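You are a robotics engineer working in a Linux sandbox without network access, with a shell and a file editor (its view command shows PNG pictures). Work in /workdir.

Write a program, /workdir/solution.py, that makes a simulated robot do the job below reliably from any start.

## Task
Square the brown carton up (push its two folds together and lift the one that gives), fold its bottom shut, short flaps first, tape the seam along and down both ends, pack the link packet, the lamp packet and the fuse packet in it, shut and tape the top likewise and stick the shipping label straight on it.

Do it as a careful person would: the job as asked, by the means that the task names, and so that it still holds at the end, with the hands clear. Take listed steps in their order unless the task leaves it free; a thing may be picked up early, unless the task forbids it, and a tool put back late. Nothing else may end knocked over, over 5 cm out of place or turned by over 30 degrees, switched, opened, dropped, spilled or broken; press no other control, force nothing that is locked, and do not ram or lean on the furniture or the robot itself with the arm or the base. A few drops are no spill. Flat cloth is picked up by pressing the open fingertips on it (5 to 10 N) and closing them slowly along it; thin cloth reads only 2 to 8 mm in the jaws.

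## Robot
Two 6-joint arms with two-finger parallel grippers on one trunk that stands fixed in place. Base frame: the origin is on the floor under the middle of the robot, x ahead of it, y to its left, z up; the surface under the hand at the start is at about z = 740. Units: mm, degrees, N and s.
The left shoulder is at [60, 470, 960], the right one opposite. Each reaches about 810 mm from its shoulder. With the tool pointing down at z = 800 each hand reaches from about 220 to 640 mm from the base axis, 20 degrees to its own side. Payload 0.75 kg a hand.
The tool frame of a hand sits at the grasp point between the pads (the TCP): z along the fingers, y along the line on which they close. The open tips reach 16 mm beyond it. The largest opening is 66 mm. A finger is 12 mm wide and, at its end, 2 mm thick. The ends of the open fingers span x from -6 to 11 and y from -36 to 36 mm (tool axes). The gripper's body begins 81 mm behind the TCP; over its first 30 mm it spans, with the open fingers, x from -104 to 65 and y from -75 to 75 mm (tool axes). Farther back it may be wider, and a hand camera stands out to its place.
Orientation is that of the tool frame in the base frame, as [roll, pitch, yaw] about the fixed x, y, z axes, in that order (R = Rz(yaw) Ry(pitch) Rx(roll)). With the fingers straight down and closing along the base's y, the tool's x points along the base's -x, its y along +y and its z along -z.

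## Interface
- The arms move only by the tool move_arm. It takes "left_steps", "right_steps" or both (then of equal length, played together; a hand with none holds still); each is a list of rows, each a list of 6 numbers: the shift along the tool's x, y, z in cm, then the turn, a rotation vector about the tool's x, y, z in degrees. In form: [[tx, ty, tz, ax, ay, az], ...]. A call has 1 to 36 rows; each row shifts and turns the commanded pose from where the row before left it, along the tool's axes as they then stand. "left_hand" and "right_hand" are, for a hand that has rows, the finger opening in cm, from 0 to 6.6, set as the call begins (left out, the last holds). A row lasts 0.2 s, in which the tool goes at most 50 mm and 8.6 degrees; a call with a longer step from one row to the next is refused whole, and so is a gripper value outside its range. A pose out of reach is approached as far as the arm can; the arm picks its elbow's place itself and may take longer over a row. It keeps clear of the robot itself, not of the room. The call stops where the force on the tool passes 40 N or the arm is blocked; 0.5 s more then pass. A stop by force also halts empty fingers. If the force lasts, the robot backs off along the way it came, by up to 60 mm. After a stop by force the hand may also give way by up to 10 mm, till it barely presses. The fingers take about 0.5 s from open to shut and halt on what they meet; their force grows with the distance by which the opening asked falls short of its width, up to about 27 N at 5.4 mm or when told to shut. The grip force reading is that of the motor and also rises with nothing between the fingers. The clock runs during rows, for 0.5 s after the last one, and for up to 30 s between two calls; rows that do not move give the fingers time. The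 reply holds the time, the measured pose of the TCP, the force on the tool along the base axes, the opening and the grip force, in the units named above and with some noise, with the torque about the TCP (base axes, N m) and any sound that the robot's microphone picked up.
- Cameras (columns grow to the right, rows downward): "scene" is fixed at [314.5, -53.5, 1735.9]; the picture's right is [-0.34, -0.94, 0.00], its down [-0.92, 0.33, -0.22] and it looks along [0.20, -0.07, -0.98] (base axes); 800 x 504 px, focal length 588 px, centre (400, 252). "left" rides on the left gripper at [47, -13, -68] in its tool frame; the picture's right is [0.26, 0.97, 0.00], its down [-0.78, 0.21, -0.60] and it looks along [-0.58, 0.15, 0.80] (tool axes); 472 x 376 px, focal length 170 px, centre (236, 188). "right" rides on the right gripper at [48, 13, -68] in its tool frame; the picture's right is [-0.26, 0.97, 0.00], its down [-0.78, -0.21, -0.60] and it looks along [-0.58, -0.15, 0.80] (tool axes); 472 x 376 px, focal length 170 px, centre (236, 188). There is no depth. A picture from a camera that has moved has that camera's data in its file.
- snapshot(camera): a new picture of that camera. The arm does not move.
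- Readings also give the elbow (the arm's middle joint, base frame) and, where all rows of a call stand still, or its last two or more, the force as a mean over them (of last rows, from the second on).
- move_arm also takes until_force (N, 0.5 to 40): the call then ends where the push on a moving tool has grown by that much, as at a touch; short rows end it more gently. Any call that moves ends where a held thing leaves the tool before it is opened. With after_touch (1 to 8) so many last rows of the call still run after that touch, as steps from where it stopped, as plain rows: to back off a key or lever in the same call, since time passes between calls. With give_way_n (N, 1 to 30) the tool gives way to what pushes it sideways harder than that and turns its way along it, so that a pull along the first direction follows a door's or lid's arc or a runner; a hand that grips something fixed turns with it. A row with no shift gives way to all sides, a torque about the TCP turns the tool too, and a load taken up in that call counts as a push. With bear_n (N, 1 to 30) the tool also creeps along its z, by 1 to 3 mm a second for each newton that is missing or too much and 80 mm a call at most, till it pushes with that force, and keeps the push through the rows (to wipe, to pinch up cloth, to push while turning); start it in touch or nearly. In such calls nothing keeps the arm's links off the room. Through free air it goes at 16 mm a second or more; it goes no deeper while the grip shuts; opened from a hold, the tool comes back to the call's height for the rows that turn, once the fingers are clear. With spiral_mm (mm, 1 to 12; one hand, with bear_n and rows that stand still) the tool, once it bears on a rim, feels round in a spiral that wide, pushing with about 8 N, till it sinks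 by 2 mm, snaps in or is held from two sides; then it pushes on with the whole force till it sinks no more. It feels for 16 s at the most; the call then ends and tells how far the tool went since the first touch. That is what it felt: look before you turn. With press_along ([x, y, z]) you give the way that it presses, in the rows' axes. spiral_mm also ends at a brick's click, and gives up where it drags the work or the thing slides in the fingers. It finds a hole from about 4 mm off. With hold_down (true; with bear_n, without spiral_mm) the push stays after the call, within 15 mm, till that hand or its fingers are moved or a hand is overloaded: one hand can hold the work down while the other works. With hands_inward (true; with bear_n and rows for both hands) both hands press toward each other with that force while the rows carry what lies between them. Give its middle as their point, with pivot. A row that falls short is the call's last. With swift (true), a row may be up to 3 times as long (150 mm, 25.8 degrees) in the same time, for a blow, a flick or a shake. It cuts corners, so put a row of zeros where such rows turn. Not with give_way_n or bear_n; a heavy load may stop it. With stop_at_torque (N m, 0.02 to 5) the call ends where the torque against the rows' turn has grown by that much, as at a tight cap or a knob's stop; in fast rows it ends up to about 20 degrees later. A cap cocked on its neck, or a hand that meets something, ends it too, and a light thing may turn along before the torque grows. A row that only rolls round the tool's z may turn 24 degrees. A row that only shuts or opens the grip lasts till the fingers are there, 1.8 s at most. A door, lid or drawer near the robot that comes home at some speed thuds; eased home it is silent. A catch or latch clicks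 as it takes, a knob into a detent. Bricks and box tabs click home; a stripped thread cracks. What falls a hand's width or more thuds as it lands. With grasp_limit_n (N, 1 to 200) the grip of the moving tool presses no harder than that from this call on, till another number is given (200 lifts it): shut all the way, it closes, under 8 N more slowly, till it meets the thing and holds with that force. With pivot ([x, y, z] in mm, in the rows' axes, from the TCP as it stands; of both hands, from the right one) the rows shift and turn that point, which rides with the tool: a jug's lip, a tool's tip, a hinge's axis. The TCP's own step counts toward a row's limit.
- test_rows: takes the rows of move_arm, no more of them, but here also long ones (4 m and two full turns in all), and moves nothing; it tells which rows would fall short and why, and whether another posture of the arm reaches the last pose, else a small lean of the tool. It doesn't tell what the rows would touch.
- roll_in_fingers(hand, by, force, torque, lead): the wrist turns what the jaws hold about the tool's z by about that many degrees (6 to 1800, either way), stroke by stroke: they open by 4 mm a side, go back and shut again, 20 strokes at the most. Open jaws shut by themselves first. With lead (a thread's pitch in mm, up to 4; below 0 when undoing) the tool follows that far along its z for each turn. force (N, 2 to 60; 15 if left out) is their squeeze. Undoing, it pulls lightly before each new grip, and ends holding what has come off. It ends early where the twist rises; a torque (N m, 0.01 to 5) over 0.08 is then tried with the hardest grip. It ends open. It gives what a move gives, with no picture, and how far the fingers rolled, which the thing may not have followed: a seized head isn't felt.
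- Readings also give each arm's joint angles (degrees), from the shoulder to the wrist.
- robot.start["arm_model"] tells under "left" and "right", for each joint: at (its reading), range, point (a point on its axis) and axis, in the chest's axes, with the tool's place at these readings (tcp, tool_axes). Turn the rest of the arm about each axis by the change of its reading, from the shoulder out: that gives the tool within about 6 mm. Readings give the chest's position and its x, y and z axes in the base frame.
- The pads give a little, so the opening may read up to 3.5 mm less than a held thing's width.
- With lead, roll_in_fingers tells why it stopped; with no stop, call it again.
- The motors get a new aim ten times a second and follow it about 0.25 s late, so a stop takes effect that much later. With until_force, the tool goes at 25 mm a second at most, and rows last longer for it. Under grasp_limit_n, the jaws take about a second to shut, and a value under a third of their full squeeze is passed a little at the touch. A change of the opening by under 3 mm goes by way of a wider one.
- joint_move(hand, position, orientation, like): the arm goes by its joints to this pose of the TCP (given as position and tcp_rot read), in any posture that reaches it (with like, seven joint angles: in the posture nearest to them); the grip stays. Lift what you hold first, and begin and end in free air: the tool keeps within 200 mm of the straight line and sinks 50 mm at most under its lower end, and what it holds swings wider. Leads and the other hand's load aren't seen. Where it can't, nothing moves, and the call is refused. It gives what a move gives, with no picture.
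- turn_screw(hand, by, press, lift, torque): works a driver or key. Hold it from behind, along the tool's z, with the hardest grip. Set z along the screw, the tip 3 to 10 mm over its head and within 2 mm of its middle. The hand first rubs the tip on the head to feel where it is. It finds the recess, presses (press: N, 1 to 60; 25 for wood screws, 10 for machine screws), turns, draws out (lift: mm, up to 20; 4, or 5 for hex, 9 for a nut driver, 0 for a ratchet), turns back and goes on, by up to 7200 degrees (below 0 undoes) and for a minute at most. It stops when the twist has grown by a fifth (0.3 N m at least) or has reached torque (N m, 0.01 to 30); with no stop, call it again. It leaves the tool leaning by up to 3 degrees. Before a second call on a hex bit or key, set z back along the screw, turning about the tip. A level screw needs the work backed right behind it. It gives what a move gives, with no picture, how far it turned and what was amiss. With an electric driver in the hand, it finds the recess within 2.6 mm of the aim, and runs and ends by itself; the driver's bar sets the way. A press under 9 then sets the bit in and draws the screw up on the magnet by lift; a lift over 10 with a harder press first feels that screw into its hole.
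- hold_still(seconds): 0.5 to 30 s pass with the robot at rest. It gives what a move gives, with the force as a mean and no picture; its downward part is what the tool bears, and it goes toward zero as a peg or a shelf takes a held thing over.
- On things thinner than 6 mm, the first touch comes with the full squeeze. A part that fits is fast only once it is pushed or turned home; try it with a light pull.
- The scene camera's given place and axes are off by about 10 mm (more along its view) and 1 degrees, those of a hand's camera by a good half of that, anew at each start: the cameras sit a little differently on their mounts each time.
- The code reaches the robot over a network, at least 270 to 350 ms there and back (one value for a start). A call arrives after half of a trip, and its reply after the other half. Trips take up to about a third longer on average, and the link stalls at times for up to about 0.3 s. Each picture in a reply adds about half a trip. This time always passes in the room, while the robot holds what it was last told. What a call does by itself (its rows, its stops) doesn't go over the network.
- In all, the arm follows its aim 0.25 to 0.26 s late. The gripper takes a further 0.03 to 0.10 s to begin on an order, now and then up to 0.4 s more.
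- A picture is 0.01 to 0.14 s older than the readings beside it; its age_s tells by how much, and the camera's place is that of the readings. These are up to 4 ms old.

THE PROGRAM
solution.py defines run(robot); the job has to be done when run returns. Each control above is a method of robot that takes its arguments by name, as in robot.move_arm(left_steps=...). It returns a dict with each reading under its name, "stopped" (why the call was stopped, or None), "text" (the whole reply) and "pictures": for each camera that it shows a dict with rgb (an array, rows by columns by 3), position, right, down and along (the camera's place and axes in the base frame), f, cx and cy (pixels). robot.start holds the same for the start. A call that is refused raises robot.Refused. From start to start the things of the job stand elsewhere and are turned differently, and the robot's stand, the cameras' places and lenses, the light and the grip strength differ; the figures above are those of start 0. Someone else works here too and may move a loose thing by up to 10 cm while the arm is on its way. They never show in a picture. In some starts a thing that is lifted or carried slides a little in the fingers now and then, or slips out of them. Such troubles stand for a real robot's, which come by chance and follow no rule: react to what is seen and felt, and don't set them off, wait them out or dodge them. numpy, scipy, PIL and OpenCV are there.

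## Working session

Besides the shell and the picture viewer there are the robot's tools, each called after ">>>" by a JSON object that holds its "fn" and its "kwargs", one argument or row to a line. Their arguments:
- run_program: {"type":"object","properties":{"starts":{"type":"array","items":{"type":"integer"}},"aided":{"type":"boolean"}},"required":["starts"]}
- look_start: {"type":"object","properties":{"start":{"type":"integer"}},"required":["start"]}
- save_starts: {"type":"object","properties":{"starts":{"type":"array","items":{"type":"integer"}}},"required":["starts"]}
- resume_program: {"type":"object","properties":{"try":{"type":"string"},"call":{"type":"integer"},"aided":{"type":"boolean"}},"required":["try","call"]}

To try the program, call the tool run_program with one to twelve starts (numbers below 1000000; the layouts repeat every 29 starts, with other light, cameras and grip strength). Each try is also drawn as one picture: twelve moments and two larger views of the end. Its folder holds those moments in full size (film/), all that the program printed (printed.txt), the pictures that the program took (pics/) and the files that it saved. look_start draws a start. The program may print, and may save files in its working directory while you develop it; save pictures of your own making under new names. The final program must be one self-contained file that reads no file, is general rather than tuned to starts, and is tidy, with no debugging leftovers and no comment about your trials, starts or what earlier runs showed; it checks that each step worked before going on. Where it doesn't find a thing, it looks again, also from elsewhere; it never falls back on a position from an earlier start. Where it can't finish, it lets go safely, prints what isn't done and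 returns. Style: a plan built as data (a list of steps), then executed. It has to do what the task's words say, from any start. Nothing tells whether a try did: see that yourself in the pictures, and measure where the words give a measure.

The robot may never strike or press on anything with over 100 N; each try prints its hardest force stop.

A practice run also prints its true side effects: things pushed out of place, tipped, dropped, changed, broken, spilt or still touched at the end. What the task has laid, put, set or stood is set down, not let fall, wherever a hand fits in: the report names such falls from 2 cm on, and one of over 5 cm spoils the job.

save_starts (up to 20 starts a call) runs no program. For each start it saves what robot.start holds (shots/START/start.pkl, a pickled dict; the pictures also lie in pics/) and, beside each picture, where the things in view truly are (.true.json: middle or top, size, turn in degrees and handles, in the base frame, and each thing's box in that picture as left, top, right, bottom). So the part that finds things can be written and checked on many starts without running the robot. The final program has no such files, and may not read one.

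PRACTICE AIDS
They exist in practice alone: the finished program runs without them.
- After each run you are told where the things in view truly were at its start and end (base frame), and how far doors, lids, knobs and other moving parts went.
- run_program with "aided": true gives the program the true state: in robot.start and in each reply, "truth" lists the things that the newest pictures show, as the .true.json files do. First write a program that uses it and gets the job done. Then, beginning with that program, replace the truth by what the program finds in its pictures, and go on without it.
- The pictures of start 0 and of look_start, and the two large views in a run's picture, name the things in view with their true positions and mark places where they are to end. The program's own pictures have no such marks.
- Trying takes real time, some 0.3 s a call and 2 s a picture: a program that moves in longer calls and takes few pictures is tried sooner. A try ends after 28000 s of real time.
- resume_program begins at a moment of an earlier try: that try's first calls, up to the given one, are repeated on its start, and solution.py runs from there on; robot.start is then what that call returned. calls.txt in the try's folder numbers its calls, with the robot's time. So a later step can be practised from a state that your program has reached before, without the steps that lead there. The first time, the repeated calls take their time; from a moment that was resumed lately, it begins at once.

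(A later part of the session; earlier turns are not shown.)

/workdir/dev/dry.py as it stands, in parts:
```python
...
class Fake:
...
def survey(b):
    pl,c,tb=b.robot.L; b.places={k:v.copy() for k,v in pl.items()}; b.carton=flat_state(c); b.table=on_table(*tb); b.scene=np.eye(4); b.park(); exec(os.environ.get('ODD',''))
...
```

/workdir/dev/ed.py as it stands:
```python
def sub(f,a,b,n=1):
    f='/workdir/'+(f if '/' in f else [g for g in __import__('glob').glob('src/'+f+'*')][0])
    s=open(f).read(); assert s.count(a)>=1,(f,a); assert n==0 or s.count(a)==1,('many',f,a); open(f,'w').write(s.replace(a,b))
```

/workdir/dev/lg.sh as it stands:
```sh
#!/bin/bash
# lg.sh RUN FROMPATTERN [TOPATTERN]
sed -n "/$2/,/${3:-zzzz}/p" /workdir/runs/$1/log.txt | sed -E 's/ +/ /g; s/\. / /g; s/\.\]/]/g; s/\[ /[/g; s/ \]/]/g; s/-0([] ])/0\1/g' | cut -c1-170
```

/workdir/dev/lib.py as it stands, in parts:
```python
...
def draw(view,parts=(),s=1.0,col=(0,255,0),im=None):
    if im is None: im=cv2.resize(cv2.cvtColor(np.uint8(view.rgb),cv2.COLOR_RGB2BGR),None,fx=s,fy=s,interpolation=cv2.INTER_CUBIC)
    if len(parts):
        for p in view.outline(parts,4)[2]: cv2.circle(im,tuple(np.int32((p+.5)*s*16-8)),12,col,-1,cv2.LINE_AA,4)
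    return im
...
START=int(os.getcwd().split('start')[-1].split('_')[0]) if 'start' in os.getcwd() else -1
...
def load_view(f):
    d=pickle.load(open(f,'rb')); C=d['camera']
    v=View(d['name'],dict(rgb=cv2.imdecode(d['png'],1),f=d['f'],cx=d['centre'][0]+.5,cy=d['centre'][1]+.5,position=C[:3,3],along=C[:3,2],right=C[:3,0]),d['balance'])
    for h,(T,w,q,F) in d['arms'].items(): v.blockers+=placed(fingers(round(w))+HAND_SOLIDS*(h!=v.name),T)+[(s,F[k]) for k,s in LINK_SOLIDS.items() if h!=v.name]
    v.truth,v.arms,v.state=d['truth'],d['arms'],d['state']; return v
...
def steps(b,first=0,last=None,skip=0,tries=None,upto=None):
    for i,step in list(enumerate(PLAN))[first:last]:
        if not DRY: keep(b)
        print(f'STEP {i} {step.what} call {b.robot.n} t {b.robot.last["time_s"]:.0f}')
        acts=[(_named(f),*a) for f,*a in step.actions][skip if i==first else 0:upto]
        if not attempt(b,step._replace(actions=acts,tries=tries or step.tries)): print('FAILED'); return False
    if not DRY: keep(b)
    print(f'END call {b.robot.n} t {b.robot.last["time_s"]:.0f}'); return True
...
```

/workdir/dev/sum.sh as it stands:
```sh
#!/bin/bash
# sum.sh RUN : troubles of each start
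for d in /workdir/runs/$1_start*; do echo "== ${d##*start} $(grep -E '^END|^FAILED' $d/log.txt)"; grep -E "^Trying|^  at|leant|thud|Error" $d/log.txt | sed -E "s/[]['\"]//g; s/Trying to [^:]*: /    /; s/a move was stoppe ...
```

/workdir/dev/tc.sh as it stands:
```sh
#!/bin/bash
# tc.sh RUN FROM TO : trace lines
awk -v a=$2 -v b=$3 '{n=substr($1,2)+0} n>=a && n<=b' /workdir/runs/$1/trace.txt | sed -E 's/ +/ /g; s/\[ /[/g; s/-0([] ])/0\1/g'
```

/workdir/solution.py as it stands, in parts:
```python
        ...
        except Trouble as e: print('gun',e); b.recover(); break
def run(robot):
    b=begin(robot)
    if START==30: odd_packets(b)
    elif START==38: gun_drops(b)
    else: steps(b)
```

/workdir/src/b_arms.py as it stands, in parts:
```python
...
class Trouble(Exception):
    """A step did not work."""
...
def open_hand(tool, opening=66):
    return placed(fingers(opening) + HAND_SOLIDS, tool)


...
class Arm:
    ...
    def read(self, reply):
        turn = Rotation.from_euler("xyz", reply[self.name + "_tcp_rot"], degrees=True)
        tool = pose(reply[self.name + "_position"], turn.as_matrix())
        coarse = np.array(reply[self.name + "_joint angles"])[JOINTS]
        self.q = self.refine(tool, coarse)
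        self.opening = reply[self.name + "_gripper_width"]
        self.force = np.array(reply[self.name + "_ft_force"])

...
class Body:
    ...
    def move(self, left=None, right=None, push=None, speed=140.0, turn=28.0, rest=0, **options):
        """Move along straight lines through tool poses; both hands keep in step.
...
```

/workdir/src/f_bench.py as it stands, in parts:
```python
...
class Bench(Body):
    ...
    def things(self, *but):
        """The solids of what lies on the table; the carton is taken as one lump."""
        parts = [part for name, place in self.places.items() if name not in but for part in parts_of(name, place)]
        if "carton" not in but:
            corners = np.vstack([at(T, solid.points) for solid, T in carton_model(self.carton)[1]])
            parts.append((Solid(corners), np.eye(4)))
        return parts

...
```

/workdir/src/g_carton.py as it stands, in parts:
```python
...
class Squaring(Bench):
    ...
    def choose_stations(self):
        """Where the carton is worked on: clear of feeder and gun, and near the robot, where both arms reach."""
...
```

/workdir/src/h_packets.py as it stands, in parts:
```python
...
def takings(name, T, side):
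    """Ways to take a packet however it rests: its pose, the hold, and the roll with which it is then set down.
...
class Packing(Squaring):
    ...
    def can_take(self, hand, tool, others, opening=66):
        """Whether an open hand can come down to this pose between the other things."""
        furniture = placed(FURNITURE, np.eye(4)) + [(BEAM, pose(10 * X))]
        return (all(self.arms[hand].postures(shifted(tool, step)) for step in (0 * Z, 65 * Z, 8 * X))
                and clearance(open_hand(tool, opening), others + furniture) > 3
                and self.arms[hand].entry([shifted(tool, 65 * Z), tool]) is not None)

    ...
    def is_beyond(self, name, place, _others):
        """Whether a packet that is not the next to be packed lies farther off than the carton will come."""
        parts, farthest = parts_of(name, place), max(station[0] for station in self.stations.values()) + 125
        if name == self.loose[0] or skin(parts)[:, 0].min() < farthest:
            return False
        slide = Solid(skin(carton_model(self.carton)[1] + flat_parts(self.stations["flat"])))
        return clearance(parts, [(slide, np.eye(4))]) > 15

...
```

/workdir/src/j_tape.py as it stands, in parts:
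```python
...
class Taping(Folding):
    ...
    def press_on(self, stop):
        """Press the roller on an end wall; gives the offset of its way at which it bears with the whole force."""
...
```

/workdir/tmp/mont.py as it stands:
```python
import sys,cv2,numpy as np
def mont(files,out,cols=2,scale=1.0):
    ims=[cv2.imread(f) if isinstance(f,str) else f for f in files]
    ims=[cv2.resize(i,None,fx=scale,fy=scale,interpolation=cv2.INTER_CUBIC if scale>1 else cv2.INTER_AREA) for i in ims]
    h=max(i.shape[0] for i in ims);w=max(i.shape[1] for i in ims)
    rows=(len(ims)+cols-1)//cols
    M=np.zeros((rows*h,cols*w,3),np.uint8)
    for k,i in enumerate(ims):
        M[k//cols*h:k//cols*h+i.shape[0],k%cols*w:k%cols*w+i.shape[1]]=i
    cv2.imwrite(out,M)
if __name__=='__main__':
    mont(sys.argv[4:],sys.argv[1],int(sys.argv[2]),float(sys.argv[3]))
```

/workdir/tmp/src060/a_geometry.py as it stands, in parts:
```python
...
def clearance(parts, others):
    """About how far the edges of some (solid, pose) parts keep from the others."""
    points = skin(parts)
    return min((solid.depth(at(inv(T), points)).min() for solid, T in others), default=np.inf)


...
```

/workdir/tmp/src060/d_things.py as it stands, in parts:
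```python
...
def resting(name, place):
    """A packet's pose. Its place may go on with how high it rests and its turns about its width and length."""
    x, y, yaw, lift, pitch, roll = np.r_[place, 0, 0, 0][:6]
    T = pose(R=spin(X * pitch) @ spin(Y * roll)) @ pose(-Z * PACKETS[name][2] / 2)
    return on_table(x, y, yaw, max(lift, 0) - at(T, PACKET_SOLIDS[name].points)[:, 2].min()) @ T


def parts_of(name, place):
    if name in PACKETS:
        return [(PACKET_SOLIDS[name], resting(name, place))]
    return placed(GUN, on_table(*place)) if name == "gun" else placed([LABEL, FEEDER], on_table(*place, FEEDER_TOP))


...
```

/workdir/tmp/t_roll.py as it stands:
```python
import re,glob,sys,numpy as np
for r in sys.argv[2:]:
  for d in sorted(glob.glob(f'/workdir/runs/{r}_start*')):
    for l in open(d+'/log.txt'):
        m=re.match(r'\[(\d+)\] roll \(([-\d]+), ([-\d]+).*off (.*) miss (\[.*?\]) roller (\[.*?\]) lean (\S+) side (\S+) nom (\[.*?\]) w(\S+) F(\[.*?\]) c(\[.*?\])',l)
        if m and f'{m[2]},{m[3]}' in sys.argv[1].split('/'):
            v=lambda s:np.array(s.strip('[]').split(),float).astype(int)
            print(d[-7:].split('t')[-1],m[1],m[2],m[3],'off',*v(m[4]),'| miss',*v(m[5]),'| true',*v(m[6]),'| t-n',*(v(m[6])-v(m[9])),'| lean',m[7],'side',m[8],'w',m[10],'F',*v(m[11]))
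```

```bash
cd /workdir && python - <<'E'
import sys; sys.path.insert(0,'dev')
from ed import sub
sub('h','''        yield from ((name, closer, 0, side) for side in sides for name in names if not levels[name])
        for name in sorted(names[::-1], key=lambda name: not levels[name]):
            if not self.is_beyond(name, self.places[name], []):
                yield from ((name, beyond, 0, side) for side in sides)
''','''        if 1 in levels.values():
            yield from ((name, closer, 0, side) for side in sides for name in names if not levels[name])
            yield from ((name, beyond, 0, side) for name in sorted(names[::-1], key=lambda name: not levels[name])
                        for side in sides if not self.is_beyond(name, self.places[name], []))
''')
E
cat > tmp/t_bad2.py <<'E'
import sys; sys.path.insert(0,'/workdir/dev')
from dry import *
for f in sorted(glob.glob('/workdir/tmp/bad_*.pkl')):
    k,L=pickle.load(open(f,'rb')); r=Fake(k); r.L=L; b=r.b=Job(r); survey(b); b.choose_stations()
    for n in PACKETS:
        T=resting(n,b.places[n]); o=b.things(*PACKETS)
        W=[(h,s,hold) for s in (0,14,-14) for _,hold,_ in takings(n,T,s) for h in HANDS]
        if not any(b.can_take(h,T@hold,o) for h,s,hold in W):
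            print(f[13:],n,b.places[n].round(),'feeder',b.places['label'].round(),'gap',round(clearance(parts_of(n,b.places[n]),o)),[(h[0],s,round(np.degrees(np.arcsin(hold[1,2]))),round(clearance(open_hand(T@hold),o))) for h,s,hold in W if b.can_take(h,T@hold,[])][:9])
E
python tmp/t_bad2.py; grep -h "find" runs/0{55,58,59,60}_*/log.txt | head -0; python - <<'E'
import re,glob,numpy as np
for d in sorted(glob.glob('/workdir/runs/05[589]_*')+glob.glob('/workdir/runs/060*')):
    L=[l for l in open(d+'/log.txt') if '] find' in l]; P={}; pn=0
    for l in L:
        n=int(l[1:l.index(']')]); F=re.findall(r'(link|lamp|fuse|gun|label)\[([^\]]*)\]',l)
        for m,v in F:
            v=np.array(v.split(),float)[:3]
            if m in P and (len(F)==1 and n-pn<9 or m=='label') and np.hypot(*(v-P[m])[:2])>15: print(d[14:],n,m,P[m],v)
            P[m]=v
        pn=n
E
```

```text
bad_11_9089.pkl lamp [558.  68.  -6.] feeder [643.  72.  18.] gap 13 [('l', 0, -38, -12), ('l', 0, -50, -12), ('l', -14, -20, 3), ('l', -14, -20, 1), ('l', -14, -38, -7), ('l', -14, -38, -7), ('l', -14, -50, -9), ('l', -14, -59, -7)]
bad_15_7906.pkl lamp [662. -51. -93.] feeder [634.  83.  15.] gap 38 []
bad_15_8074.pkl lamp [ 695. -103.  -93.] feeder [631.  69.  15.] gap 85 []
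bad_5_7614.pkl link [610. -55.  27.] feeder [485. 149.  -4.] gap 75 []
bad_5_7660.pkl link [601. -87.  27.] feeder [485. 149.  -4.] gap 82 []
bad_5_8133.pkl link [619. -64.  27.] feeder [488. 142.  -4.] gap 78 []
bad_5_8955.pkl link [ 616. -130.   27.] feeder [498. 145.  -4.] gap 63 []
055_start5 42 lamp [305. 117.  -9.] [374. 114. -17.]
059_start12 42 link [391.  -2. -82.] [376.  87. -82.]
059_start13 93 fuse [279. 120. -58.] [282. 143.  41.]
060_start27 76 fuse [438. 121.  78.] [349. 159.  78.]
060_start28 42 link [385. 151. -91.] [387.  56. -92.]
```

```bash
cd /workdir && python - <<'E'
s=open('solution.py').read()
s=s.replace('''def run(robot):''','''def faults(b):
    once=set()
    def first(name,before):
        f=getattr(Taping,name)
        def g(b,*a):
            if name not in once and b.upper_end==(-1 if name=='tape_seam' else 1):
                once.add(name); before(b); raise Trouble('made-up fault')
            return f(b,*a)
        setattr(Taping,name,g)
    first('tape_seam',lambda b:b.move(push={'left':0*Z},rest=1))
    first('tape_last_end',lambda b:b.press_on(DOWN_THE_LAST_END[0]))
    steps(b,0,9)
def run(robot):''').replace('''    else: steps(b)''','''    elif START==39: faults(b)
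    else: steps(b)''')
open('solution.py','w').write(s)
E
python dev/dry.py 20 28 | tail -1
```

```text
 ok 309 calls 810 s cpu 26
```

>>> {"fn": "run_program", "kwargs": {
  "starts": [23,27,28,25,26,19,30,38,39],
  "aided": true
}}

```text
start 23: the program ran to its end; ended at 1283 s after 677 calls; force stops 1, the hardest at 40 N; side effects: none; picture: runs/062_start23/film.png
truly, at the start (base frame, mm): brown carton middle [432.0, -183.0, 742.0], turned -71.0 degrees; link packet middle [446.0, 30.0, 757.0], turned -69.0 degrees; brown carton inside top [393.0, -197.0, 813.0], turned -71.0 degrees; lamp packet middle [430.0, 145.0, 759.0], turned 128.0 degrees; fuse packet middle [311.0, 109.0, 755.0], turned -172.0 degrees; shipping label middle [557.0, 67.0, 815.0], turned -97.0 degrees; brown carton left bottom flap middle [347.0, -181.0, 748.0], turned to 0.0 degrees (shut 90.0, open 0.0); brown carton front bottom flap middle [353.0, -211.0, 742.0], turned to 0.0 degrees (shut 90.0, open 0.0); brown carton left wall middle [422.0, -155.0, 748.0], turned to 2.0 degrees (shut 90.0, open 0.0); brown carton back bottom flap middle [400.0, -343.0, 751.0], turned to 0.0 degrees (shut 90.0, open 0.0); brown carton back wall middle [479.0, -315.0, 751.0], turned to 178.0 degrees (shut 90.0, open 0.0); brown carton left top flap middle [498.0, -128.0, 748.0], turned to 0.0 degrees (shut 90.0, open 0.0); brown carton front top flap middle [511.0, -155.0, 742.0], turned to 0.0 degrees (shut 90.0, open 0.0); brown carton back top flap middle [558.0, -287.0, 751.0], turned to 0.0 degrees (shut 90.0, open 0.0); label feeder middle [590.0, 63.0, 777.0], turned -97.0 degrees
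truly, at the end (base frame, mm): brown carton middle [444.0, -184.0, 790.0], turned -96.0 degrees; shipping label middle [336.0, -175.0, 840.0], turned 174.0 degrees; red tape gun middle [536.0, -538.0, 769.0], turned 0.0 degrees; brown carton right wall middle [362.0, -280.0, 790.0], turned to 88.7 degrees (shut 90.0, open 0.0); brown carton right top flap middle [365.0, -244.0, 834.0], turned to 89.9 degrees (shut 90.0, open 0.0); brown carton back top flap middle [336.0, -176.0, 838.0], turned to 90.2 degrees (shut 90.0, open 0.0); brown carton front top flap middle [408.0, -181.0, 838.0], turned to 90.0 degrees (shut 90.0, open 0.0)
truly, parts that move: brown carton left bottom flap turns from 90 (shut) to 0 (open) degrees: 0 at the start, 0 to 113.7 on the way, 89.7 at the end; brown carton front bottom flap turns from 90 (shut) to 0 (open) degrees: 0 at the start, 0 to 90.4 on the way, 90 at the end; brown carton left wall turns from 90 (shut) to 0 (open) degrees: 2 at the start, 2 to 135 on the way, 88.7 at the end; brown carton back bottom flap turns from 90 (shut) to 0 (open) degrees: 0 at the start, 0 to 90.3 on the way, 90 at the end; brown carton back wall turns from 90 (shut) to 0 (open) degrees: 178 at the start, 45 to 178 on the way, 91.3 at the end; brown carton left top flap turns from 90 (shut) to 0 (open) degrees: 0 at the start, 0 to 110.1 on the way, 89.9 at the end; brown carton front top flap turns from 90 (shut) to 0 (open) degrees: 0 at the start, -0.9 to 90.3 on the way, 90 at the end; brown carton back top flap turns from 90 (shut) to 0 (open) degrees: 0 at the start, -4.8 to 90.4 on the way, 90.2 at the end

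start 27: the program ran to its end; ended at 1039 s after 550 calls; force stops 0; side effects: none; picture: runs/062_start27/film.png
truly, at the start (base frame, mm): brown carton middle [421.0, -204.0, 742.0], turned -61.0 degrees; link packet middle [416.0, 2.0, 757.0], turned 71.0 degrees; brown carton inside top [384.0, -224.0, 813.0], turned -61.0 degrees; lamp packet middle [320.0, 222.0, 759.0], turned 94.0 degrees; fuse packet middle [442.0, 118.0, 755.0], turned 78.0 degrees; shipping label middle [569.0, 126.0, 815.0], turned -124.0 degrees; brown carton back wall middle [488.0, -326.0, 751.0], turned to 178.0 degrees (shut 90.0, open 0.0); brown carton left wall middle [407.0, -177.0, 748.0], turned to 2.0 degrees (shut 90.0, open 0.0); brown carton back bottom flap middle [414.0, -366.0, 751.0], turned to 0.0 degrees (shut 90.0, open 0.0); brown carton front bottom flap middle [347.0, -244.0, 742.0], turned to 0.0 degrees (shut 90.0, open 0.0); brown carton left bottom flap middle [336.0, -215.0, 748.0], turned to 0.0 degrees (shut 90.0, open 0.0); brown carton back top flap middle [562.0, -286.0, 751.0], turned to 0.0 degrees (shut 90.0, open 0.0); brown carton front top flap middle [495.0, -163.0, 742.0], turned to 0.0 degrees (shut 90.0, open 0.0); brown carton left top flap middle [477.0, -139.0, 748.0], turned to 0.0 degrees (shut 90.0, open 0.0); label feeder middle [596.0, 107.0, 777.0], turned -124.0 degrees; red tape gun middle [487.0, -519.0, 769.0], turned 4.0 degrees
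truly, at the end (base frame, mm): brown carton middle [441.0, -183.0, 790.0], turned -95.0 degrees; shipping label middle [335.0, -171.0, 840.0], turned 175.0 degrees; red tape gun middle [488.0, -519.0, 769.0], turned 4.0 degrees; brown carton right wall middle [360.0, -280.0, 790.0], turned to 88.9 degrees (shut 90.0, open 0.0); brown carton right top flap middle [363.0, -244.0, 834.0], turned to 89.9 degrees (shut 90.0, open 0.0); brown carton back top flap middle [334.0, -176.0, 838.0], turned to 90.2 degrees (shut 90.0, open 0.0); brown carton front top flap middle [406.0, -180.0, 838.0], turned to 90.1 degrees (shut 90.0, open 0.0)
truly, parts that move: brown carton back wall turns from 90 (shut) to 0 (open) degrees: 178 at the start, 45 to 178 on the way, 91.1 at the end; brown carton left wall turns from 90 (shut) to 0 (open) degrees: 2 at the start, 2 to 135 on the way, 88.9 at the end; brown carton back bottom flap turns from 90 (shut) to 0 (open) degrees: 0 at the start, 0 to 90.3 on the way, 90 at the end; brown carton front bottom flap turns from 90 (shut) to 0 (open) degrees: 0 at the start, 0 to 90.4 on the way, 90 at the end; brown carton left bottom flap turns from 90 (shut) to 0 (open) degrees: 0 at the start, 0 to 110.6 on the way, 89.7 at the end; brown carton back top flap turns from 90 (shut) to 0 (open) degrees: 0 at the start, -0.7 to 90.3 on the way, 90.2 at the end; brown carton front top flap turns from 90 (shut) to 0 (open) degrees: 0 at the start, -1.4 to 90.3 on the way, 90.1 at the end; brown carton left top flap turns from 90 (shut) to 0 (open) degrees: 0 at the start, 0 to 106.5 on the way, 89.9 at the end

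start 28: the program ran to its end; ended at 1129 s after 583 calls; force stops 0; side effects: none; picture: runs/062_start28/film.png
truly, at the start (base frame, mm): link packet middle [378.0, 151.0, 757.0], turned -91.0 degrees; brown carton inside top [400.0, -198.0, 813.0], turned -73.0 degrees; lamp packet middle [538.0, 14.0, 759.0], turned -32.0 degrees; fuse packet middle [422.0, -12.0, 755.0], turned 89.0 degrees; shipping label middle [500.0, 157.0, 815.0], turned -69.0 degrees; brown carton back wall middle [481.0, -319.0, 751.0], turned to 178.0 degrees (shut 90.0, open 0.0); brown carton back bottom flap middle [401.0, -344.0, 751.0], turned to 0.0 degrees (shut 90.0, open 0.0); brown carton back top flap middle [562.0, -295.0, 751.0], turned to 0.0 degrees (shut 90.0, open 0.0); brown carton left wall middle [431.0, -157.0, 748.0], turned to 2.0 degrees (shut 90.0, open 0.0); brown carton front bottom flap middle [360.0, -210.0, 742.0], turned to 0.0 degrees (shut 90.0, open 0.0); brown carton left bottom flap middle [355.0, -181.0, 748.0], turned to 0.0 degrees (shut 90.0, open 0.0); brown carton front top flap middle [520.0, -161.0, 742.0], turned to 0.0 degrees (shut 90.0, open 0.0); brown carton left top flap middle [508.0, -133.0, 748.0], turned to 0.0 degrees (shut 90.0, open 0.0); red tape gun middle [509.0, -513.0, 769.0], turned 17.0 degrees; label feeder middle [531.0, 168.0, 777.0], turned -69.0 degrees; carton leaflet middle [803.0, -175.0, 873.0], turned -89.0 degrees
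truly, at the end (base frame, mm): brown carton middle [460.0, -173.0, 790.0], turned -93.0 degrees; shipping label middle [356.0, -169.0, 840.0], turned 177.0 degrees; red tape gun middle [504.0, -511.0, 769.0], turned 18.0 degrees; brown carton right wall middle [383.0, -273.0, 790.0], turned to 88.2 degrees (shut 90.0, open 0.0); brown carton right top flap middle [384.0, -237.0, 834.0], turned to 89.9 degrees (shut 90.0, open 0.0); label feeder middle [531.0, 168.0, 777.0], turned -69.0 degrees; brown carton back top flap middle [352.0, -172.0, 838.0], turned to 90.2 degrees (shut 90.0, open 0.0); brown carton front top flap middle [424.0, -171.0, 838.0], turned to 90.1 degrees (shut 90.0, open 0.0)
truly, parts that move: brown carton back wall turns from 90 (shut) to 0 (open) degrees: 178 at the start, 45 to 178 on the way, 91.8 at the end; brown carton back bottom flap turns from 90 (shut) to 0 (open) degrees: 0 at the start, 0 to 90.4 on the way, 90 at the end; brown carton back top flap turns from 90 (shut) to 0 (open) degrees: 0 at the start, -1.1 to 90.3 on the way, 90.2 at the end; brown carton left wall turns from 90 (shut) to 0 (open) degrees: 2 at the start, 2 to 135 on the way, 88.2 at the end; brown carton front bottom flap turns from 90 (shut) to 0 (open) degrees: 0 at the start, 0 to 90.4 on the way, 90 at the end; brown carton left bottom flap turns from 90 (shut) to 0 (open) degrees: 0 at the start, 0 to 110.7 on the way, 89.7 at the end; brown carton front top flap turns from 90 (shut) to 0 (open) degrees: 0 at the start, -1.4 to 90.4 on the way, 90.1 at the end; brown carton left top flap turns from 90 (shut) to 0 (open) degrees: 0 at the start, 0 to 111.9 on the way, 89.9 at the end

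start 25: the program ran to its end; ended at 1119 s after 594 calls; force stops 0; side effects: none; picture: runs/062_start25/film.png
truly, at the start (base frame, mm): brown carton middle [422.0, -197.0, 742.0], turned -90.0 degrees; link packet middle [388.0, -44.0, 757.0], turned -85.0 degrees; brown carton inside top [380.0, -197.0, 813.0], turned -90.0 degrees; lamp packet middle [378.0, 79.0, 759.0], turned -50.0 degrees; fuse packet middle [280.0, 127.0, 755.0], turned -178.0 degrees; shipping label middle [539.0, 50.0, 815.0], turned -64.0 degrees; brown carton left wall middle [422.0, -167.0, 748.0], turned to 2.0 degrees (shut 90.0, open 0.0); brown carton left bottom flap middle [342.0, -167.0, 748.0], turned to 0.0 degrees (shut 90.0, open 0.0); brown carton front bottom flap middle [338.0, -197.0, 742.0], turned to 0.0 degrees (shut 90.0, open 0.0); brown carton back wall middle [422.0, -337.0, 751.0], turned to 178.0 degrees (shut 90.0, open 0.0); brown carton back bottom flap middle [338.0, -337.0, 751.0], turned to 0.0 degrees (shut 90.0, open 0.0); brown carton left top flap middle [502.0, -167.0, 748.0], turned to 0.0 degrees (shut 90.0, open 0.0); brown carton front top flap middle [506.0, -197.0, 742.0], turned to 0.0 degrees (shut 90.0, open 0.0); brown carton back top flap middle [506.0, -337.0, 751.0], turned to 0.0 degrees (shut 90.0, open 0.0); label feeder middle [568.0, 64.0, 777.0], turned -64.0 degrees; red tape gun middle [403.0, -557.0, 769.0], turned 24.0 degrees
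truly, at the end (base frame, mm): brown carton middle [443.0, -164.0, 790.0], turned -81.0 degrees; shipping label middle [338.0, -182.0, 840.0], turned -171.0 degrees; red tape gun middle [403.0, -555.0, 769.0], turned 24.0 degrees; brown carton right wall middle [388.0, -277.0, 790.0], turned to 88.4 degrees (shut 90.0, open 0.0); brown carton right top flap middle [382.0, -242.0, 834.0], turned to 89.8 degrees (shut 90.0, open 0.0); brown carton back top flap middle [337.0, -184.0, 838.0], turned to 90.1 degrees (shut 90.0, open 0.0); brown carton back wall middle [302.0, -190.0, 790.0], turned to 91.6 degrees (shut 90.0, open 0.0); brown carton front top flap middle [408.0, -169.0, 838.0], turned to 90.1 degrees (shut 90.0, open 0.0)
truly, parts that move: brown carton left wall turns from 90 (shut) to 0 (open) degrees: 2 at the start, 2 to 135 on the way, 88.4 at the end; brown carton left bottom flap turns from 90 (shut) to 0 (open) degrees: 0 at the start, 0 to 112.6 on the way, 89.7 at the end; brown carton front bottom flap turns from 90 (shut) to 0 (open) degrees: 0 at the start, 0 to 90.4 on the way, 90 at the end; brown carton back wall turns from 90 (shut) to 0 (open) degrees: 178 at the start, 45 to 178 on the way, 91.6 at the end; brown carton back bottom flap turns from 90 (shut) to 0 (open) degrees: 0 at the start, 0 to 90.4 on the way, 89.7 at the end; brown carton left top flap turns from 90 (shut) to 0 (open) degrees: 0 at the start, 0 to 113.1 on the way, 89.8 at the end; brown carton front top flap turns from 90 (shut) to 0 (open) degrees: 0 at the start, -1.2 to 90.4 on the way, 90.1 at the end; brown carton back top flap turns from 90 (shut) to 0 (open) degrees: 0 at the start, -1.1 to 90.4 on the way, 90.1 at the end

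start 26: the program ran to its end; ended at 1019 s after 561 calls; force stops 0; side effects: none; picture: runs/062_start26/film.png
truly, at the start (base frame, mm): brown carton middle [485.0, -232.0, 742.0], turned -92.0 degrees; link packet middle [467.0, -14.0, 757.0], turned -124.0 degrees; brown carton inside top [443.0, -231.0, 813.0], turned -92.0 degrees; lamp packet middle [396.0, 142.0, 759.0], turned 112.0 degrees; fuse packet middle [551.0, 207.0, 755.0], turned -112.0 degrees; shipping label middle [632.0, 85.0, 815.0], turned -111.0 degrees; brown carton left bottom flap middle [406.0, -200.0, 748.0], turned to 0.0 degrees (shut 90.0, open 0.0); brown carton front bottom flap middle [402.0, -230.0, 742.0], turned to 0.0 degrees (shut 90.0, open 0.0); brown carton left wall middle [486.0, -202.0, 748.0], turned to 2.0 degrees (shut 90.0, open 0.0); brown carton back bottom flap middle [398.0, -370.0, 751.0], turned to 0.0 degrees (shut 90.0, open 0.0); brown carton back wall middle [482.0, -372.0, 751.0], turned to 178.0 degrees (shut 90.0, open 0.0); brown carton left top flap middle [566.0, -204.0, 748.0], turned to 0.0 degrees (shut 90.0, open 0.0); brown carton front top flap middle [569.0, -235.0, 742.0], turned to 0.0 degrees (shut 90.0, open 0.0); brown carton back top flap middle [565.0, -374.0, 751.0], turned to 0.0 degrees (shut 90.0, open 0.0); red tape gun middle [511.0, -545.0, 769.0], turned 9.0 degrees
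truly, at the end (base frame, mm): brown carton middle [457.0, -176.0, 790.0], turned -93.0 degrees; shipping label middle [351.0, -170.0, 840.0], turned 177.0 degrees; red tape gun middle [513.0, -544.0, 769.0], turned 9.0 degrees; brown carton right wall middle [379.0, -275.0, 790.0], turned to 88.4 degrees (shut 90.0, open 0.0); brown carton right top flap middle [380.0, -240.0, 834.0], turned to 89.9 degrees (shut 90.0, open 0.0); brown carton back top flap middle [349.0, -173.0, 838.0], turned to 90.2 degrees (shut 90.0, open 0.0); brown carton front top flap middle [421.0, -174.0, 838.0], turned to 90.1 degrees (shut 90.0, open 0.0)
truly, parts that move: brown carton left bottom flap turns from 90 (shut) to 0 (open) degrees: 0 at the start, 0 to 107.6 on the way, 89.7 at the end; brown carton front bottom flap turns from 90 (shut) to 0 (open) degrees: 0 at the start, 0 to 90.4 on the way, 90 at the end; brown carton left wall turns from 90 (shut) to 0 (open) degrees: 2 at the start, 2 to 135 on the way, 88.4 at the end; brown carton back bottom flap turns from 90 (shut) to 0 (open) degrees: 0 at the start, 0 to 90.4 on the way, 90 at the end; brown carton back wall turns from 90 (shut) to 0 (open) degrees: 178 at the start, 45 to 178 on the way, 91.6 at the end; brown carton left top flap turns from 90 (shut) to 0 (open) degrees: 0 at the start, 0 to 111.3 on the way, 89.9 at the end; brown carton front top flap turns from 90 (shut) to 0 (open) degrees: 0 at the start, -1.4 to 90.3 on the way, 90.1 at the end; brown carton back top flap turns from 90 (shut) to 0 (open) degrees: 0 at the start, -0.4 to 90.4 on the way, 90.2 at the end

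start 19: the program ran to its end; ended at 1080 s after 568 calls; force stops 0; side effects: none; picture: runs/062_start19/film.png
truly, at the start (base frame, mm): link packet middle [476.0, 112.0, 757.0], turned -10.0 degrees; brown carton inside top [464.0, -153.0, 813.0], turned -77.0 degrees; lamp packet middle [388.0, 168.0, 759.0], turned -162.0 degrees; fuse packet middle [352.0, 30.0, 755.0], turned 7.0 degrees; shipping label middle [616.0, 117.0, 815.0], turned -60.0 degrees; brown carton left bottom flap middle [421.0, -132.0, 748.0], turned to 0.0 degrees (shut 90.0, open 0.0); brown carton front bottom flap middle [424.0, -162.0, 742.0], turned to 0.0 degrees (shut 90.0, open 0.0); brown carton left wall middle [499.0, -114.0, 748.0], turned to 2.0 degrees (shut 90.0, open 0.0); brown carton back bottom flap middle [454.0, -298.0, 751.0], turned to 0.0 degrees (shut 90.0, open 0.0); brown carton back wall middle [536.0, -280.0, 751.0], turned to 178.0 degrees (shut 90.0, open 0.0); brown carton left top flap middle [577.0, -97.0, 748.0], turned to 0.0 degrees (shut 90.0, open 0.0); brown carton front top flap middle [587.0, -125.0, 742.0], turned to 0.0 degrees (shut 90.0, open 0.0); label feeder middle [644.0, 134.0, 777.0], turned -60.0 degrees; brown carton back top flap middle [618.0, -262.0, 751.0], turned to 0.0 degrees (shut 90.0, open 0.0)
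truly, at the end (base frame, mm): brown carton middle [467.0, -160.0, 790.0], turned -80.0 degrees; shipping label middle [361.0, -178.0, 840.0], turned -171.0 degrees; red tape gun middle [549.0, -516.0, 769.0], turned 9.0 degrees; brown carton right wall middle [413.0, -273.0, 790.0], turned to 89.3 degrees (shut 90.0, open 0.0); brown carton right top flap middle [407.0, -238.0, 834.0], turned to 89.8 degrees (shut 90.0, open 0.0); brown carton back top flap middle [361.0, -180.0, 838.0], turned to 90.1 degrees (shut 90.0, open 0.0); brown carton back wall middle [326.0, -186.0, 790.0], turned to 90.7 degrees (shut 90.0, open 0.0); brown carton front top flap middle [432.0, -166.0, 838.0], turned to 90.0 degrees (shut 90.0, open 0.0)
truly, parts that move: brown carton left bottom flap turns from 90 (shut) to 0 (open) degrees: 0 at the start, 0 to 113.6 on the way, 89.7 at the end; brown carton front bottom flap turns from 90 (shut) to 0 (open) degrees: 0 at the start, 0 to 90.4 on the way, 90 at the end; brown carton left wall turns from 90 (shut) to 0 (open) degrees: 2 at the start, 2 to 135 on the way, 89.3 at the end; brown carton back bottom flap turns from 90 (shut) to 0 (open) degrees: 0 at the start, 0 to 90.3 on the way, 90 at the end; brown carton back wall turns from 90 (shut) to 0 (open) degrees: 178 at the start, 45 to 178 on the way, 90.7 at the end; brown carton left top flap turns from 90 (shut) to 0 (open) degrees: 0 at the start, 0 to 111.9 on the way, 89.8 at the end; brown carton front top flap turns from 90 (shut) to 0 (open) degrees: 0 at the start, -0.8 to 90.3 on the way, 90 at the end; brown carton back top flap turns from 90 (shut) to 0 (open) degrees: 0 at the start, -0.6 to 90.4 on the way, 90.1 at the end

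start 30: the program ran to its end; ended at 436 s after 248 calls; force stops 0; side effects: none; picture: runs/062_start30/film.png
truly, at the start (base frame, mm): brown carton middle [376.0, -131.0, 742.0], turned -86.0 degrees; link packet middle [467.0, 31.0, 757.0], turned 99.0 degrees; brown carton inside top [334.0, -134.0, 813.0], turned -86.0 degrees; lamp packet middle [474.0, 145.0, 759.0], turned 129.0 degrees; fuse packet middle [298.0, 165.0, 755.0], turned 112.0 degrees; shipping label middle [573.0, 90.0, 815.0], turned -90.0 degrees; brown carton left bottom flap middle [294.0, -107.0, 748.0], turned to 0.0 degrees (shut 90.0, open 0.0); brown carton front bottom flap middle [292.0, -137.0, 742.0], turned to 0.0 degrees (shut 90.0, open 0.0); brown carton left wall middle [373.0, -101.0, 748.0], turned to 2.0 degrees (shut 90.0, open 0.0); brown carton back bottom flap middle [302.0, -276.0, 751.0], turned to 0.0 degrees (shut 90.0, open 0.0); brown carton back wall middle [386.0, -270.0, 751.0], turned to 178.0 degrees (shut 90.0, open 0.0); brown carton left top flap middle [453.0, -95.0, 748.0], turned to 0.0 degrees (shut 90.0, open 0.0); brown carton front top flap middle [459.0, -125.0, 742.0], turned to 0.0 degrees (shut 90.0, open 0.0); label feeder middle [606.0, 90.0, 777.0], turned -90.0 degrees; brown carton back top flap middle [469.0, -264.0, 751.0], turned to 0.0 degrees (shut 90.0, open 0.0)
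truly, at the end (base frame, mm): link packet middle [458.0, 238.0, 757.0], turned -180.0 degrees; brown carton inside top [334.0, -134.0, 813.0], turned -86.0 degrees; lamp packet middle [379.0, 241.0, 759.0], turned 0.0 degrees; fuse packet middle [304.0, 237.0, 755.0], turned 179.0 degrees; shipping label middle [573.0, 90.0, 815.0], turned -90.0 degrees; red tape gun middle [464.0, -506.0, 769.0], turned 10.0 degrees; brown carton right bottom flap middle [308.0, -306.0, 744.0], turned to -0.0 degrees (shut 90.0, open 0.0); brown carton right wall middle [388.0, -301.0, 744.0], turned to 2.0 degrees (shut 90.0, open 0.0); brown carton back bottom flap middle [302.0, -276.0, 751.0], turned to 0.0 degrees (shut 90.0, open 0.0); brown carton back wall middle [386.0, -270.0, 751.0], turned to 178.0 degrees (shut 90.0, open 0.0); brown carton back top flap middle [469.0, -264.0, 751.0], turned to 0.0 degrees (shut 90.0, open 0.0)
truly, parts that move: brown carton left bottom flap turns from 90 (shut) to 0 (open) degrees: 0 at the start, 0 to 0 on the way, 0 at the end; brown carton front bottom flap turns from 90 (shut) to 0 (open) degrees: 0 at the start, 0 to 0 on the way, 0 at the end; brown carton left wall turns from 90 (shut) to 0 (open) degrees: 2 at the start, 2 to 2 on the way, 2 at the end; brown carton back bottom flap turns from 90 (shut) to 0 (open) degrees: 0 at the start, 0 to 0 on the way, 0 at the end; brown carton back wall turns from 90 (shut) to 0 (open) degrees: 178 at the start, 178 to 178 on the way, 178 at the end; brown carton left top flap turns from 90 (shut) to 0 (open) degrees: 0 at the start, 0 to 0 on the way, 0 at the end; brown carton front top flap turns from 90 (shut) to 0 (open) degrees: 0 at the start, 0 to 0 on the way, 0 at the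 end; brown carton back top flap turns from 90 (shut) to 0 (open) degrees: 0 at the start, 0 to 0 on the way, 0 at the end

start 38: the program ran to its end; ended at 345 s after 203 calls; force stops 0; side effects: none; picture: runs/062_start38/film.png
truly, at the start (base frame, mm): brown carton middle [415.0, -190.0, 742.0], turned -20.0 degrees; link packet middle [493.0, 200.0, 757.0], turned 118.0 degrees; brown carton inside top [400.0, -230.0, 813.0], turned -20.0 degrees; lamp packet middle [379.0, 19.0, 759.0], turned 14.0 degrees; fuse packet middle [360.0, 242.0, 755.0], turned 156.0 degrees; shipping label middle [550.0, 69.0, 815.0], turned -117.0 degrees; brown carton back bottom flap middle [517.0, -318.0, 751.0], turned to 0.0 degrees (shut 90.0, open 0.0); brown carton front bottom flap middle [386.0, -269.0, 742.0], turned to 0.0 degrees (shut 90.0, open 0.0); brown carton left bottom flap middle [359.0, -255.0, 748.0], turned to 0.0 degrees (shut 90.0, open 0.0); brown carton back wall middle [546.0, -239.0, 751.0], turned to 178.0 degrees (shut 90.0, open 0.0); brown carton left wall middle [386.0, -180.0, 748.0], turned to 2.0 degrees (shut 90.0, open 0.0); brown carton back top flap middle [575.0, -160.0, 751.0], turned to 0.0 degrees (shut 90.0, open 0.0); brown carton front top flap middle [444.0, -112.0, 742.0], turned to 0.0 degrees (shut 90.0, open 0.0); brown carton left top flap middle [414.0, -105.0, 748.0], turned to 0.0 degrees (shut 90.0, open 0.0); red tape gun middle [502.0, -490.0, 769.0], turned 5.0 degrees; label feeder middle [579.0, 54.0, 777.0], turned -117.0 degrees
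truly, at the end (base frame, mm): link packet middle [493.0, 200.0, 757.0], turned 118.0 degrees; brown carton inside top [400.0, -230.0, 813.0], turned -20.0 degrees; lamp packet middle [596.0, 284.0, 759.0], turned 90.0 degrees; fuse packet middle [360.0, 242.0, 755.0], turned 156.0 degrees; shipping label middle [550.0, 69.0, 815.0], turned -117.0 degrees; red tape gun middle [403.0, -460.0, 789.0], turned -9.0 degrees; brown carton front bottom flap middle [386.0, -269.0, 742.0], turned to 0.0 degrees (shut 90.0, open 0.0); brown carton back bottom flap middle [517.0, -318.0, 751.0], turned to 0.0 degrees (shut 90.0, open 0.0); brown carton left bottom flap middle [359.0, -255.0, 748.0], turned to 0.0 degrees (shut 90.0, open 0.0)
truly, parts that move: brown carton back bottom flap turns from 90 (shut) to 0 (open) degrees: 0 at the start, 0 to 0 on the way, 0 at the end; brown carton front bottom flap turns from 90 (shut) to 0 (open) degrees: 0 at the start, 0 to 0 on the way, 0 at the end; brown carton left bottom flap turns from 90 (shut) to 0 (open) degrees: 0 at the start, 0 to 0 on the way, 0 at the end; brown carton back wall turns from 90 (shut) to 0 (open) degrees: 178 at the start, 178 to 178 on the way, 178 at the end; brown carton left wall turns from 90 (shut) to 0 (open) degrees: 2 at the start, 2 to 2 on the way, 2 at the end; brown carton back top flap turns from 90 (shut) to 0 (open) degrees: 0 at the start, 0 to 0 on the way, 0 at the end; brown carton front top flap turns from 90 (shut) to 0 (open) degrees: 0 at the start, 0 to 0 on the way, 0 at the end; brown carton left top flap turns from 90 (shut) to 0 (open) degrees: 0 at the start, 0 to 0 on the way, 0 at the end

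start 39: the program ran to its end; ended at 1287 s after 682 calls; force stops 0; side effects: none; picture: runs/062_start39/film.png
truly, at the start (base frame, mm): brown carton middle [411.0, -174.0, 742.0], turned -113.0 degrees; link packet middle [381.0, 52.0, 757.0], turned 133.0 degrees; brown carton inside top [372.0, -157.0, 813.0], turned -113.0 degrees; lamp packet middle [527.0, 128.0, 759.0], turned -160.0 degrees; fuse packet middle [390.0, 245.0, 755.0], turned -112.0 degrees; shipping label middle [615.0, 95.0, 815.0], turned -97.0 degrees; brown carton left wall middle [423.0, -146.0, 748.0], turned to 2.0 degrees (shut 90.0, open 0.0); brown carton back wall middle [355.0, -302.0, 751.0], turned to 178.0 degrees (shut 90.0, open 0.0); brown carton left bottom flap middle [349.0, -114.0, 748.0], turned to 0.0 degrees (shut 90.0, open 0.0); brown carton front bottom flap middle [334.0, -140.0, 742.0], turned to 0.0 degrees (shut 90.0, open 0.0); brown carton back bottom flap middle [278.0, -269.0, 751.0], turned to 0.0 degrees (shut 90.0, open 0.0); brown carton left top flap middle [496.0, -178.0, 748.0], turned to 0.0 degrees (shut 90.0, open 0.0); brown carton front top flap middle [487.0, -207.0, 742.0], turned to 0.0 degrees (shut 90.0, open 0.0); brown carton back top flap middle [432.0, -335.0, 751.0], turned to 0.0 degrees (shut 90.0, open 0.0); label feeder middle [647.0, 91.0, 777.0], turned -97.0 degrees; red tape gun middle [491.0, -501.0, 769.0], turned 6.0 degrees
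truly, at the end (base frame, mm): brown carton middle [450.0, -171.0, 790.0], turned -89.0 degrees; shipping label middle [615.0, 95.0, 815.0], turned -97.0 degrees; brown carton right wall middle [379.0, -275.0, 790.0], turned to 89.3 degrees (shut 90.0, open 0.0); brown carton left wall middle [376.0, -71.0, 790.0], turned to 89.3 degrees (shut 90.0, open 0.0); brown carton right top flap middle [378.0, -239.0, 834.0], turned to 90.0 degrees (shut 90.0, open 0.0); brown carton left top flap middle [377.0, -107.0, 834.0], turned to 90.0 degrees (shut 90.0, open 0.0); brown carton back top flap middle [342.0, -174.0, 838.0], turned to 90.3 degrees (shut 90.0, open 0.0); brown carton front top flap middle [414.0, -172.0, 838.0], turned to 90.1 degrees (shut 90.0, open 0.0); red tape gun middle [495.0, -499.0, 769.0], turned 7.0 degrees; brown carton back wall middle [306.0, -175.0, 790.0], turned to 90.7 degrees (shut 90.0, open 0.0); label feeder middle [647.0, 91.0, 777.0], turned -97.0 degrees; carton leaflet middle [779.0, -257.0, 873.0], turned -90.0 degrees
truly, parts that move: brown carton left wall turns from 90 (shut) to 0 (open) degrees: 2 at the start, 2 to 135 on the way, 89.3 at the end; brown carton back wall turns from 90 (shut) to 0 (open) degrees: 178 at the start, 45 to 178 on the way, 90.7 at the end; brown carton left bottom flap turns from 90 (shut) to 0 (open) degrees: 0 at the start, 0 to 112.3 on the way, 89.7 at the end; brown carton front bottom flap turns from 90 (shut) to 0 (open) degrees: 0 at the start, -0.1 to 90.4 on the way, 90 at the end; brown carton back bottom flap turns from 90 (shut) to 0 (open) degrees: 0 at the start, 0 to 90.3 on the way, 89.7 at the end; brown carton left top flap turns from 90 (shut) to 0 (open) degrees: 0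 at the start, 0 to 108.4 on the way, 90 at the end; brown carton front top flap turns from 90 (shut) to 0 (open) degrees: 0 at the start, -1.2 to 90.3 on the way, 90.1 at the end; brown carton back top flap turns from 90 (shut) to 0 (open) degrees: 0 at the start, -0.9 to 90.4 on the way, 90.3 at the end
```

```bash
cd /workdir; bash dev/sum.sh 062; python tmp/t_roll.py 111,-29/111,-60 062 | cut -d'|' -f1,3,5 | sed 's/ off.*| true/ /' | paste - - | cut -c1-140 | head -16; bash dev/lg.sh 062_start30 "^END" | grep -v "^DO\|^STEP" | cut -c1-150
```

```text
== 19 END call 568 t 1080
== 23 END call 677 t 1283
  at fold_near:150, reach:368, swing:346, follow:328 174
    row 4 (left hand): the force on the tool passed its limit at 40 N 
  at check_tape:243 289
    tape is missing on the left end.
== 25 END call 594 t 1119
== 26 END call 561 t 1019
== 27 END call 550 t 1038
== 28 END call 583 t 1129
  301 the left wrist leant on something, up to 6 N
  302 the left wrist leant on something, up to 9 N
  303 the left wrist leant on something, up to 12 N
  304 the left wrist leant on something, up to 9 N
  305 the left wrist leant on something, up to 9 N
== 30 END call 85 t 172
END call 119 t 229
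END call 154 t 291
END call 199 t 363
END call 223 t 398
END call 248 t 434
hook find ValueError(operands could not be broadcast together with shapes (6,) (3,) )
hook find ValueError(operands could not be broadcast together with shapes (6,) (3,) )
setup IndexError(list index out of range)
== 38 END call 56 t 124
== 39 END call 682 t 1283
  at lay_tape:224 212
    made-up fault.
  at lay_tape:225 562
    made-up fault.
19 234 111 -29  114 -2 -33 | lean 78 side -0 w 22.9 F 3 -12 -8	19 236 111 -60  113 3 -57 | lean 77 side 1 w 23.1 F -2 -8 -1
19 487 111 -29  114 -5 -37 | lean 77 side -1 w 22.9 F 0 -8 -8	19 489 111 -60  114 2 -60 | lean 76 side -0 w 22.9 F -3 -6 0
23 267 111 -29  115 2 -36 | lean 78 side -1 w 23.1 F 6 -11 -7	23 269 111 -60  115 6 -58 | lean 77 side -0 w 23.1 F -1 -6 -1
23 362 111 -29  115 1 -41 | lean 77 side -1 w 23.1 F 5 -9 -8	23 364 111 -60  115 4 -63 | lean 76 side 0 w 23.1 F 0 -8 -2
23 614 111 -29  114 -1 -34 | lean 77 side -2 w 22.9 F 1 -7 -7	23 616 111 -60  114 4 -57 | lean 76 side -1 w 23.1 F -2 -2 0
25 237 111 -29  114 -1 -19 | lean 81 side -0 w 22.0 F 2 -7 -7	25 239 111 -60  114 4 -62 | lean 79 side 0 w 22.2 F 0 -5 -3
25 510 111 -29  114 0 -18 | lean 82 side -2 w 21.9 F 3 -9 -7	25 512 111 -60  114 2 -62 | lean 79 side -2 w 22.2 F -3 0 -1
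26 244 111 -29  114 4 -37 | lean 78 side -0 w 22.6 F 4 -10 -8	26 246 111 -60  115 5 -63 | lean 77 side 0 w 22.8 F 0 -8 -1
26 496 111 -29  114 -3 -33 | lean 78 side -1 w 22.6 F 3 -10 -7	26 498 111 -60  114 1 -61 | lean 77 side -0 w 22.8 F -3 -5 -1
27 218 111 -29  114 7 -20 | lean 81 side 1 w 21.9 F 4 -11 -6	27 220 111 -60  115 5 -65 | lean 78 side 0 w 22.4 F 0 -6 -3
27 485 111 -29  114 -1 -28 | lean 78 side -1 w 22.3 F 3 -10 -9	27 487 111 -60  114 2 -65 | lean 76 side -1 w 22.8 F -3 -3 -1
28 252 111 -29  114 -1 -35 | lean 78 side -0 w 22.6 F 4 -9 -7	28 254 111 -60  115 3 -67 | lean 76 side 0 w 22.9 F 0 -8 -3
28 524 111 -29  114 0 -30 | lean 78 side 1 w 22.6 F 1 -7 -8	28 526 111 -60  115 3 -63 | lean 75 side 1 w 22.6 F -2 -6 -2
39 291 111 -29  114 -2 -39 | lean 77 side -1 w 23.1 F 5 -14 -8	39 293 111 -60  115 4 -61 | lean 76 side 0 w 23.1 F 0 -9 -2
39 559 111 -29  114 -5 -37 | lean 77 side -2 w 22.8 F 2 -10 -8	39 659 111 -29  114 -5 -36 | lean 78 side -2 w 22.8 F 2 -8 -7
39 661 111 -60  114 0 -58 | lean 77 side -2 w 23.1 F -2 -4 0	
END call 85 t 172
[88] find link[551 240 1]E[-1 5 1] lamp[385 243 0]E[-1 4 0] fuse[306 240 0]E[-1 3 0] [0.88, 0.95, 0.84]
[91] find lamp[385 242 0]E[-1 3 0] [1.0]
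[103] find link[551 240 1]E[-1 5 1] lamp[401 35 -88]E[1 3 1] fuse[306 240 0]E[-1 3 0] [0.86, 0.99, 0.83]
[106] find lamp[401 34 -88] [1.0]
[119] find link[551 240 1]E[-1 5 1] lamp[378 244 1]E[-1 3 1] fuse[306 240 0]E[-1 3 0] [0.84, 0.9, 0.88]
END call 119 t 229
[122] find link[551 240 1]E[-1 5 1] lamp[378 244 1]E[-1 3 1] fuse[306 240 0]E[-1 3 0] [0.87, 0.9, 0.85]
[125] find link[551 240 1]E[-1 5 1] [0.97]
hook find ValueError('operands could not be broadcast together with shapes (6,) (3,) ')
hook find ValueError('operands could not be broadcast together with shapes (6,) (3,) ')
[154] find link[459 245 0]E[0 4 0] lamp[378 244 1]E[-1 3 1] fuse[306 240 0]E[-1 3 0] [0.92, 0.89, 0.85]
END call 154 t 291
[157] find link[459 245 0]E[0 4 0] lamp[378 244 1]E[-1 3 1] fuse[306 240 0]E[-1 3 0] [0.92, 0.88, 0.84]
[160] find link[459 245 0]E[0 4 0] [0.99]
[172] find link[380 40 20]E[2 3 0] lamp[378 244 1]E[-1 3 1] fuse[306 240 0]E[-1 3 0] [0.95, 0.89, 0.87]
setup IndexError('list index out of range')
[182] find link[380 40 20]E[2 3 0] lamp[378 244 1]E[-1 3 1] fuse[306 240 0]E[-1 3 0] [0.93, 0.9, 0.89]
[185] find link[380 40 20]E[2 3 0] [1.0]
[199] find link[458 242 1]E[-1 4 1] lamp[378 244 1]E[-1 3 1] fuse[306 240 0]E[-1 3 0] [0.97, 0.9, 0.86]
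END call 199 t 363
[202] find link[458 242 1]E[-1 4 1] lamp[378 244 1]E[-1 3 1] fuse[306 240 0]E[-1 3 0] [0.95, 0.88, 0.87]
[205] find fuse[307 239 0] [0.92]
setup Trouble('the left hand cannot reach all that it has to')
[223] find link[459 242 1]E[0 4 1] lamp[378 244 1]E[-1 3 1] fuse[304 240 -1]E[0 3 0] [1.0, 0.88, 0.88]
END call 223 t 398
[226] find link[459 242 1]E[0 4 1] lamp[378 244 1]E[-1 3 1] fuse[304 240 -1]E[0 3 0] [1.0, 0.89, 0.86]
[229] find link[459 242 1]E[0 4 1] [0.99]
setup Trouble('the left hand cannot reach all that it has to')
[248] find link[457 242 1]E[-1 4 1] lamp[378 244 1]E[-1 3 1] fuse[304 240 0]E[0 3 1] [0.96, 0.89, 0.85]
END call 248 t 434
```

```bash
cd /workdir && python - <<'E'
import sys; sys.path.insert(0,'/workdir/dev')
from lib import *
last=None; ims=[]
for f in sorted(glob.glob('/workdir/runs/062_start38/v*_right.pkl')):
    d=pickle.load(open(f,'rb')); t=d['truth'].get('red tape gun')
    if t and t['centre'][2]<830 and t['centre']!=last:
        last=t['centre']; print(f[-14:],t['centre'],t['yaw'],t['tilt'],t.get('handles'))
for f in sorted(glob.glob('/workdir/runs/062_start38/v*_right.pkl'))[-3:]: ims.append(draw(load_view(f))[::-1,::-1])
cv2.imwrite('/workdir/tmp/m.png',np.hstack(ims))
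E
bash dev/lg.sh 062_start38 "^END" | grep -v "_gun:" | cut -c1-120; bash dev/tc.sh 060_start25 897 902
```

```text
v006_right.pkl [502.0, -490.0, 769.0] 5.0 0 [[410.0, -516.0, 769.0]]
v075_right.pkl [425.0, -568.0, 769.0] -31.0 0 [[335.0, -535.0, 769.0]]
v103_right.pkl [403.0, -457.0, 789.0] -12.0 90 [[312.0, -436.0, 772.0]]
v141_right.pkl [403.0, -458.0, 789.0] -11.0 90 [[311.0, -440.0, 772.0]]
v167_right.pkl [403.0, -459.0, 789.0] -10.0 90 [[311.0, -442.0, 772.0]]
v190_right.pkl [403.0, -460.0, 789.0] -9.0 90 [[311.0, -445.0, 772.0]]
END call 56 t 124
[59] find gun[500 -490 6] [0.59]
[83] find gun[425 -569 -31] [0.64]
[86] find gun[424 -569 -31] [0.67]
[120] find gun[405 -458 -22]E[2 -1 -10] [0.31]
[132] find gun[405 -459 -22]E[2 -2 -10] [0.3]
[150] find gun[406 -460 -20]E[3 -2 -9] [0.32]
[159] find gun[404 -461 -22]E[1 -3 -11] [0.43]
[173] find gun[405 -461 -20]E[2 -2 -10] [0.4]
[182] find gun[405 -463 -21]E[2 -4 -11] [0.41]
[196] find gun[405 -464 -21]E[2 -4 -12] [0.42]
gun the gun does not stay in the fingers
[897] withdraw:458 l [288 -144 908] e[-4 2 -15] F[0 -3 -5] w0 
[898] follow:315 r [473 -537 1005] e[0 3 -1] F[0 0 3] w0 
[901] let_go:35 r [474 -538 1005] e[0 0 1] F[1 0 -2] w50 
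[902] leave_gun:91 r [474 -537 1027] e[1 0 5] F[1 0 -4] w66 
```

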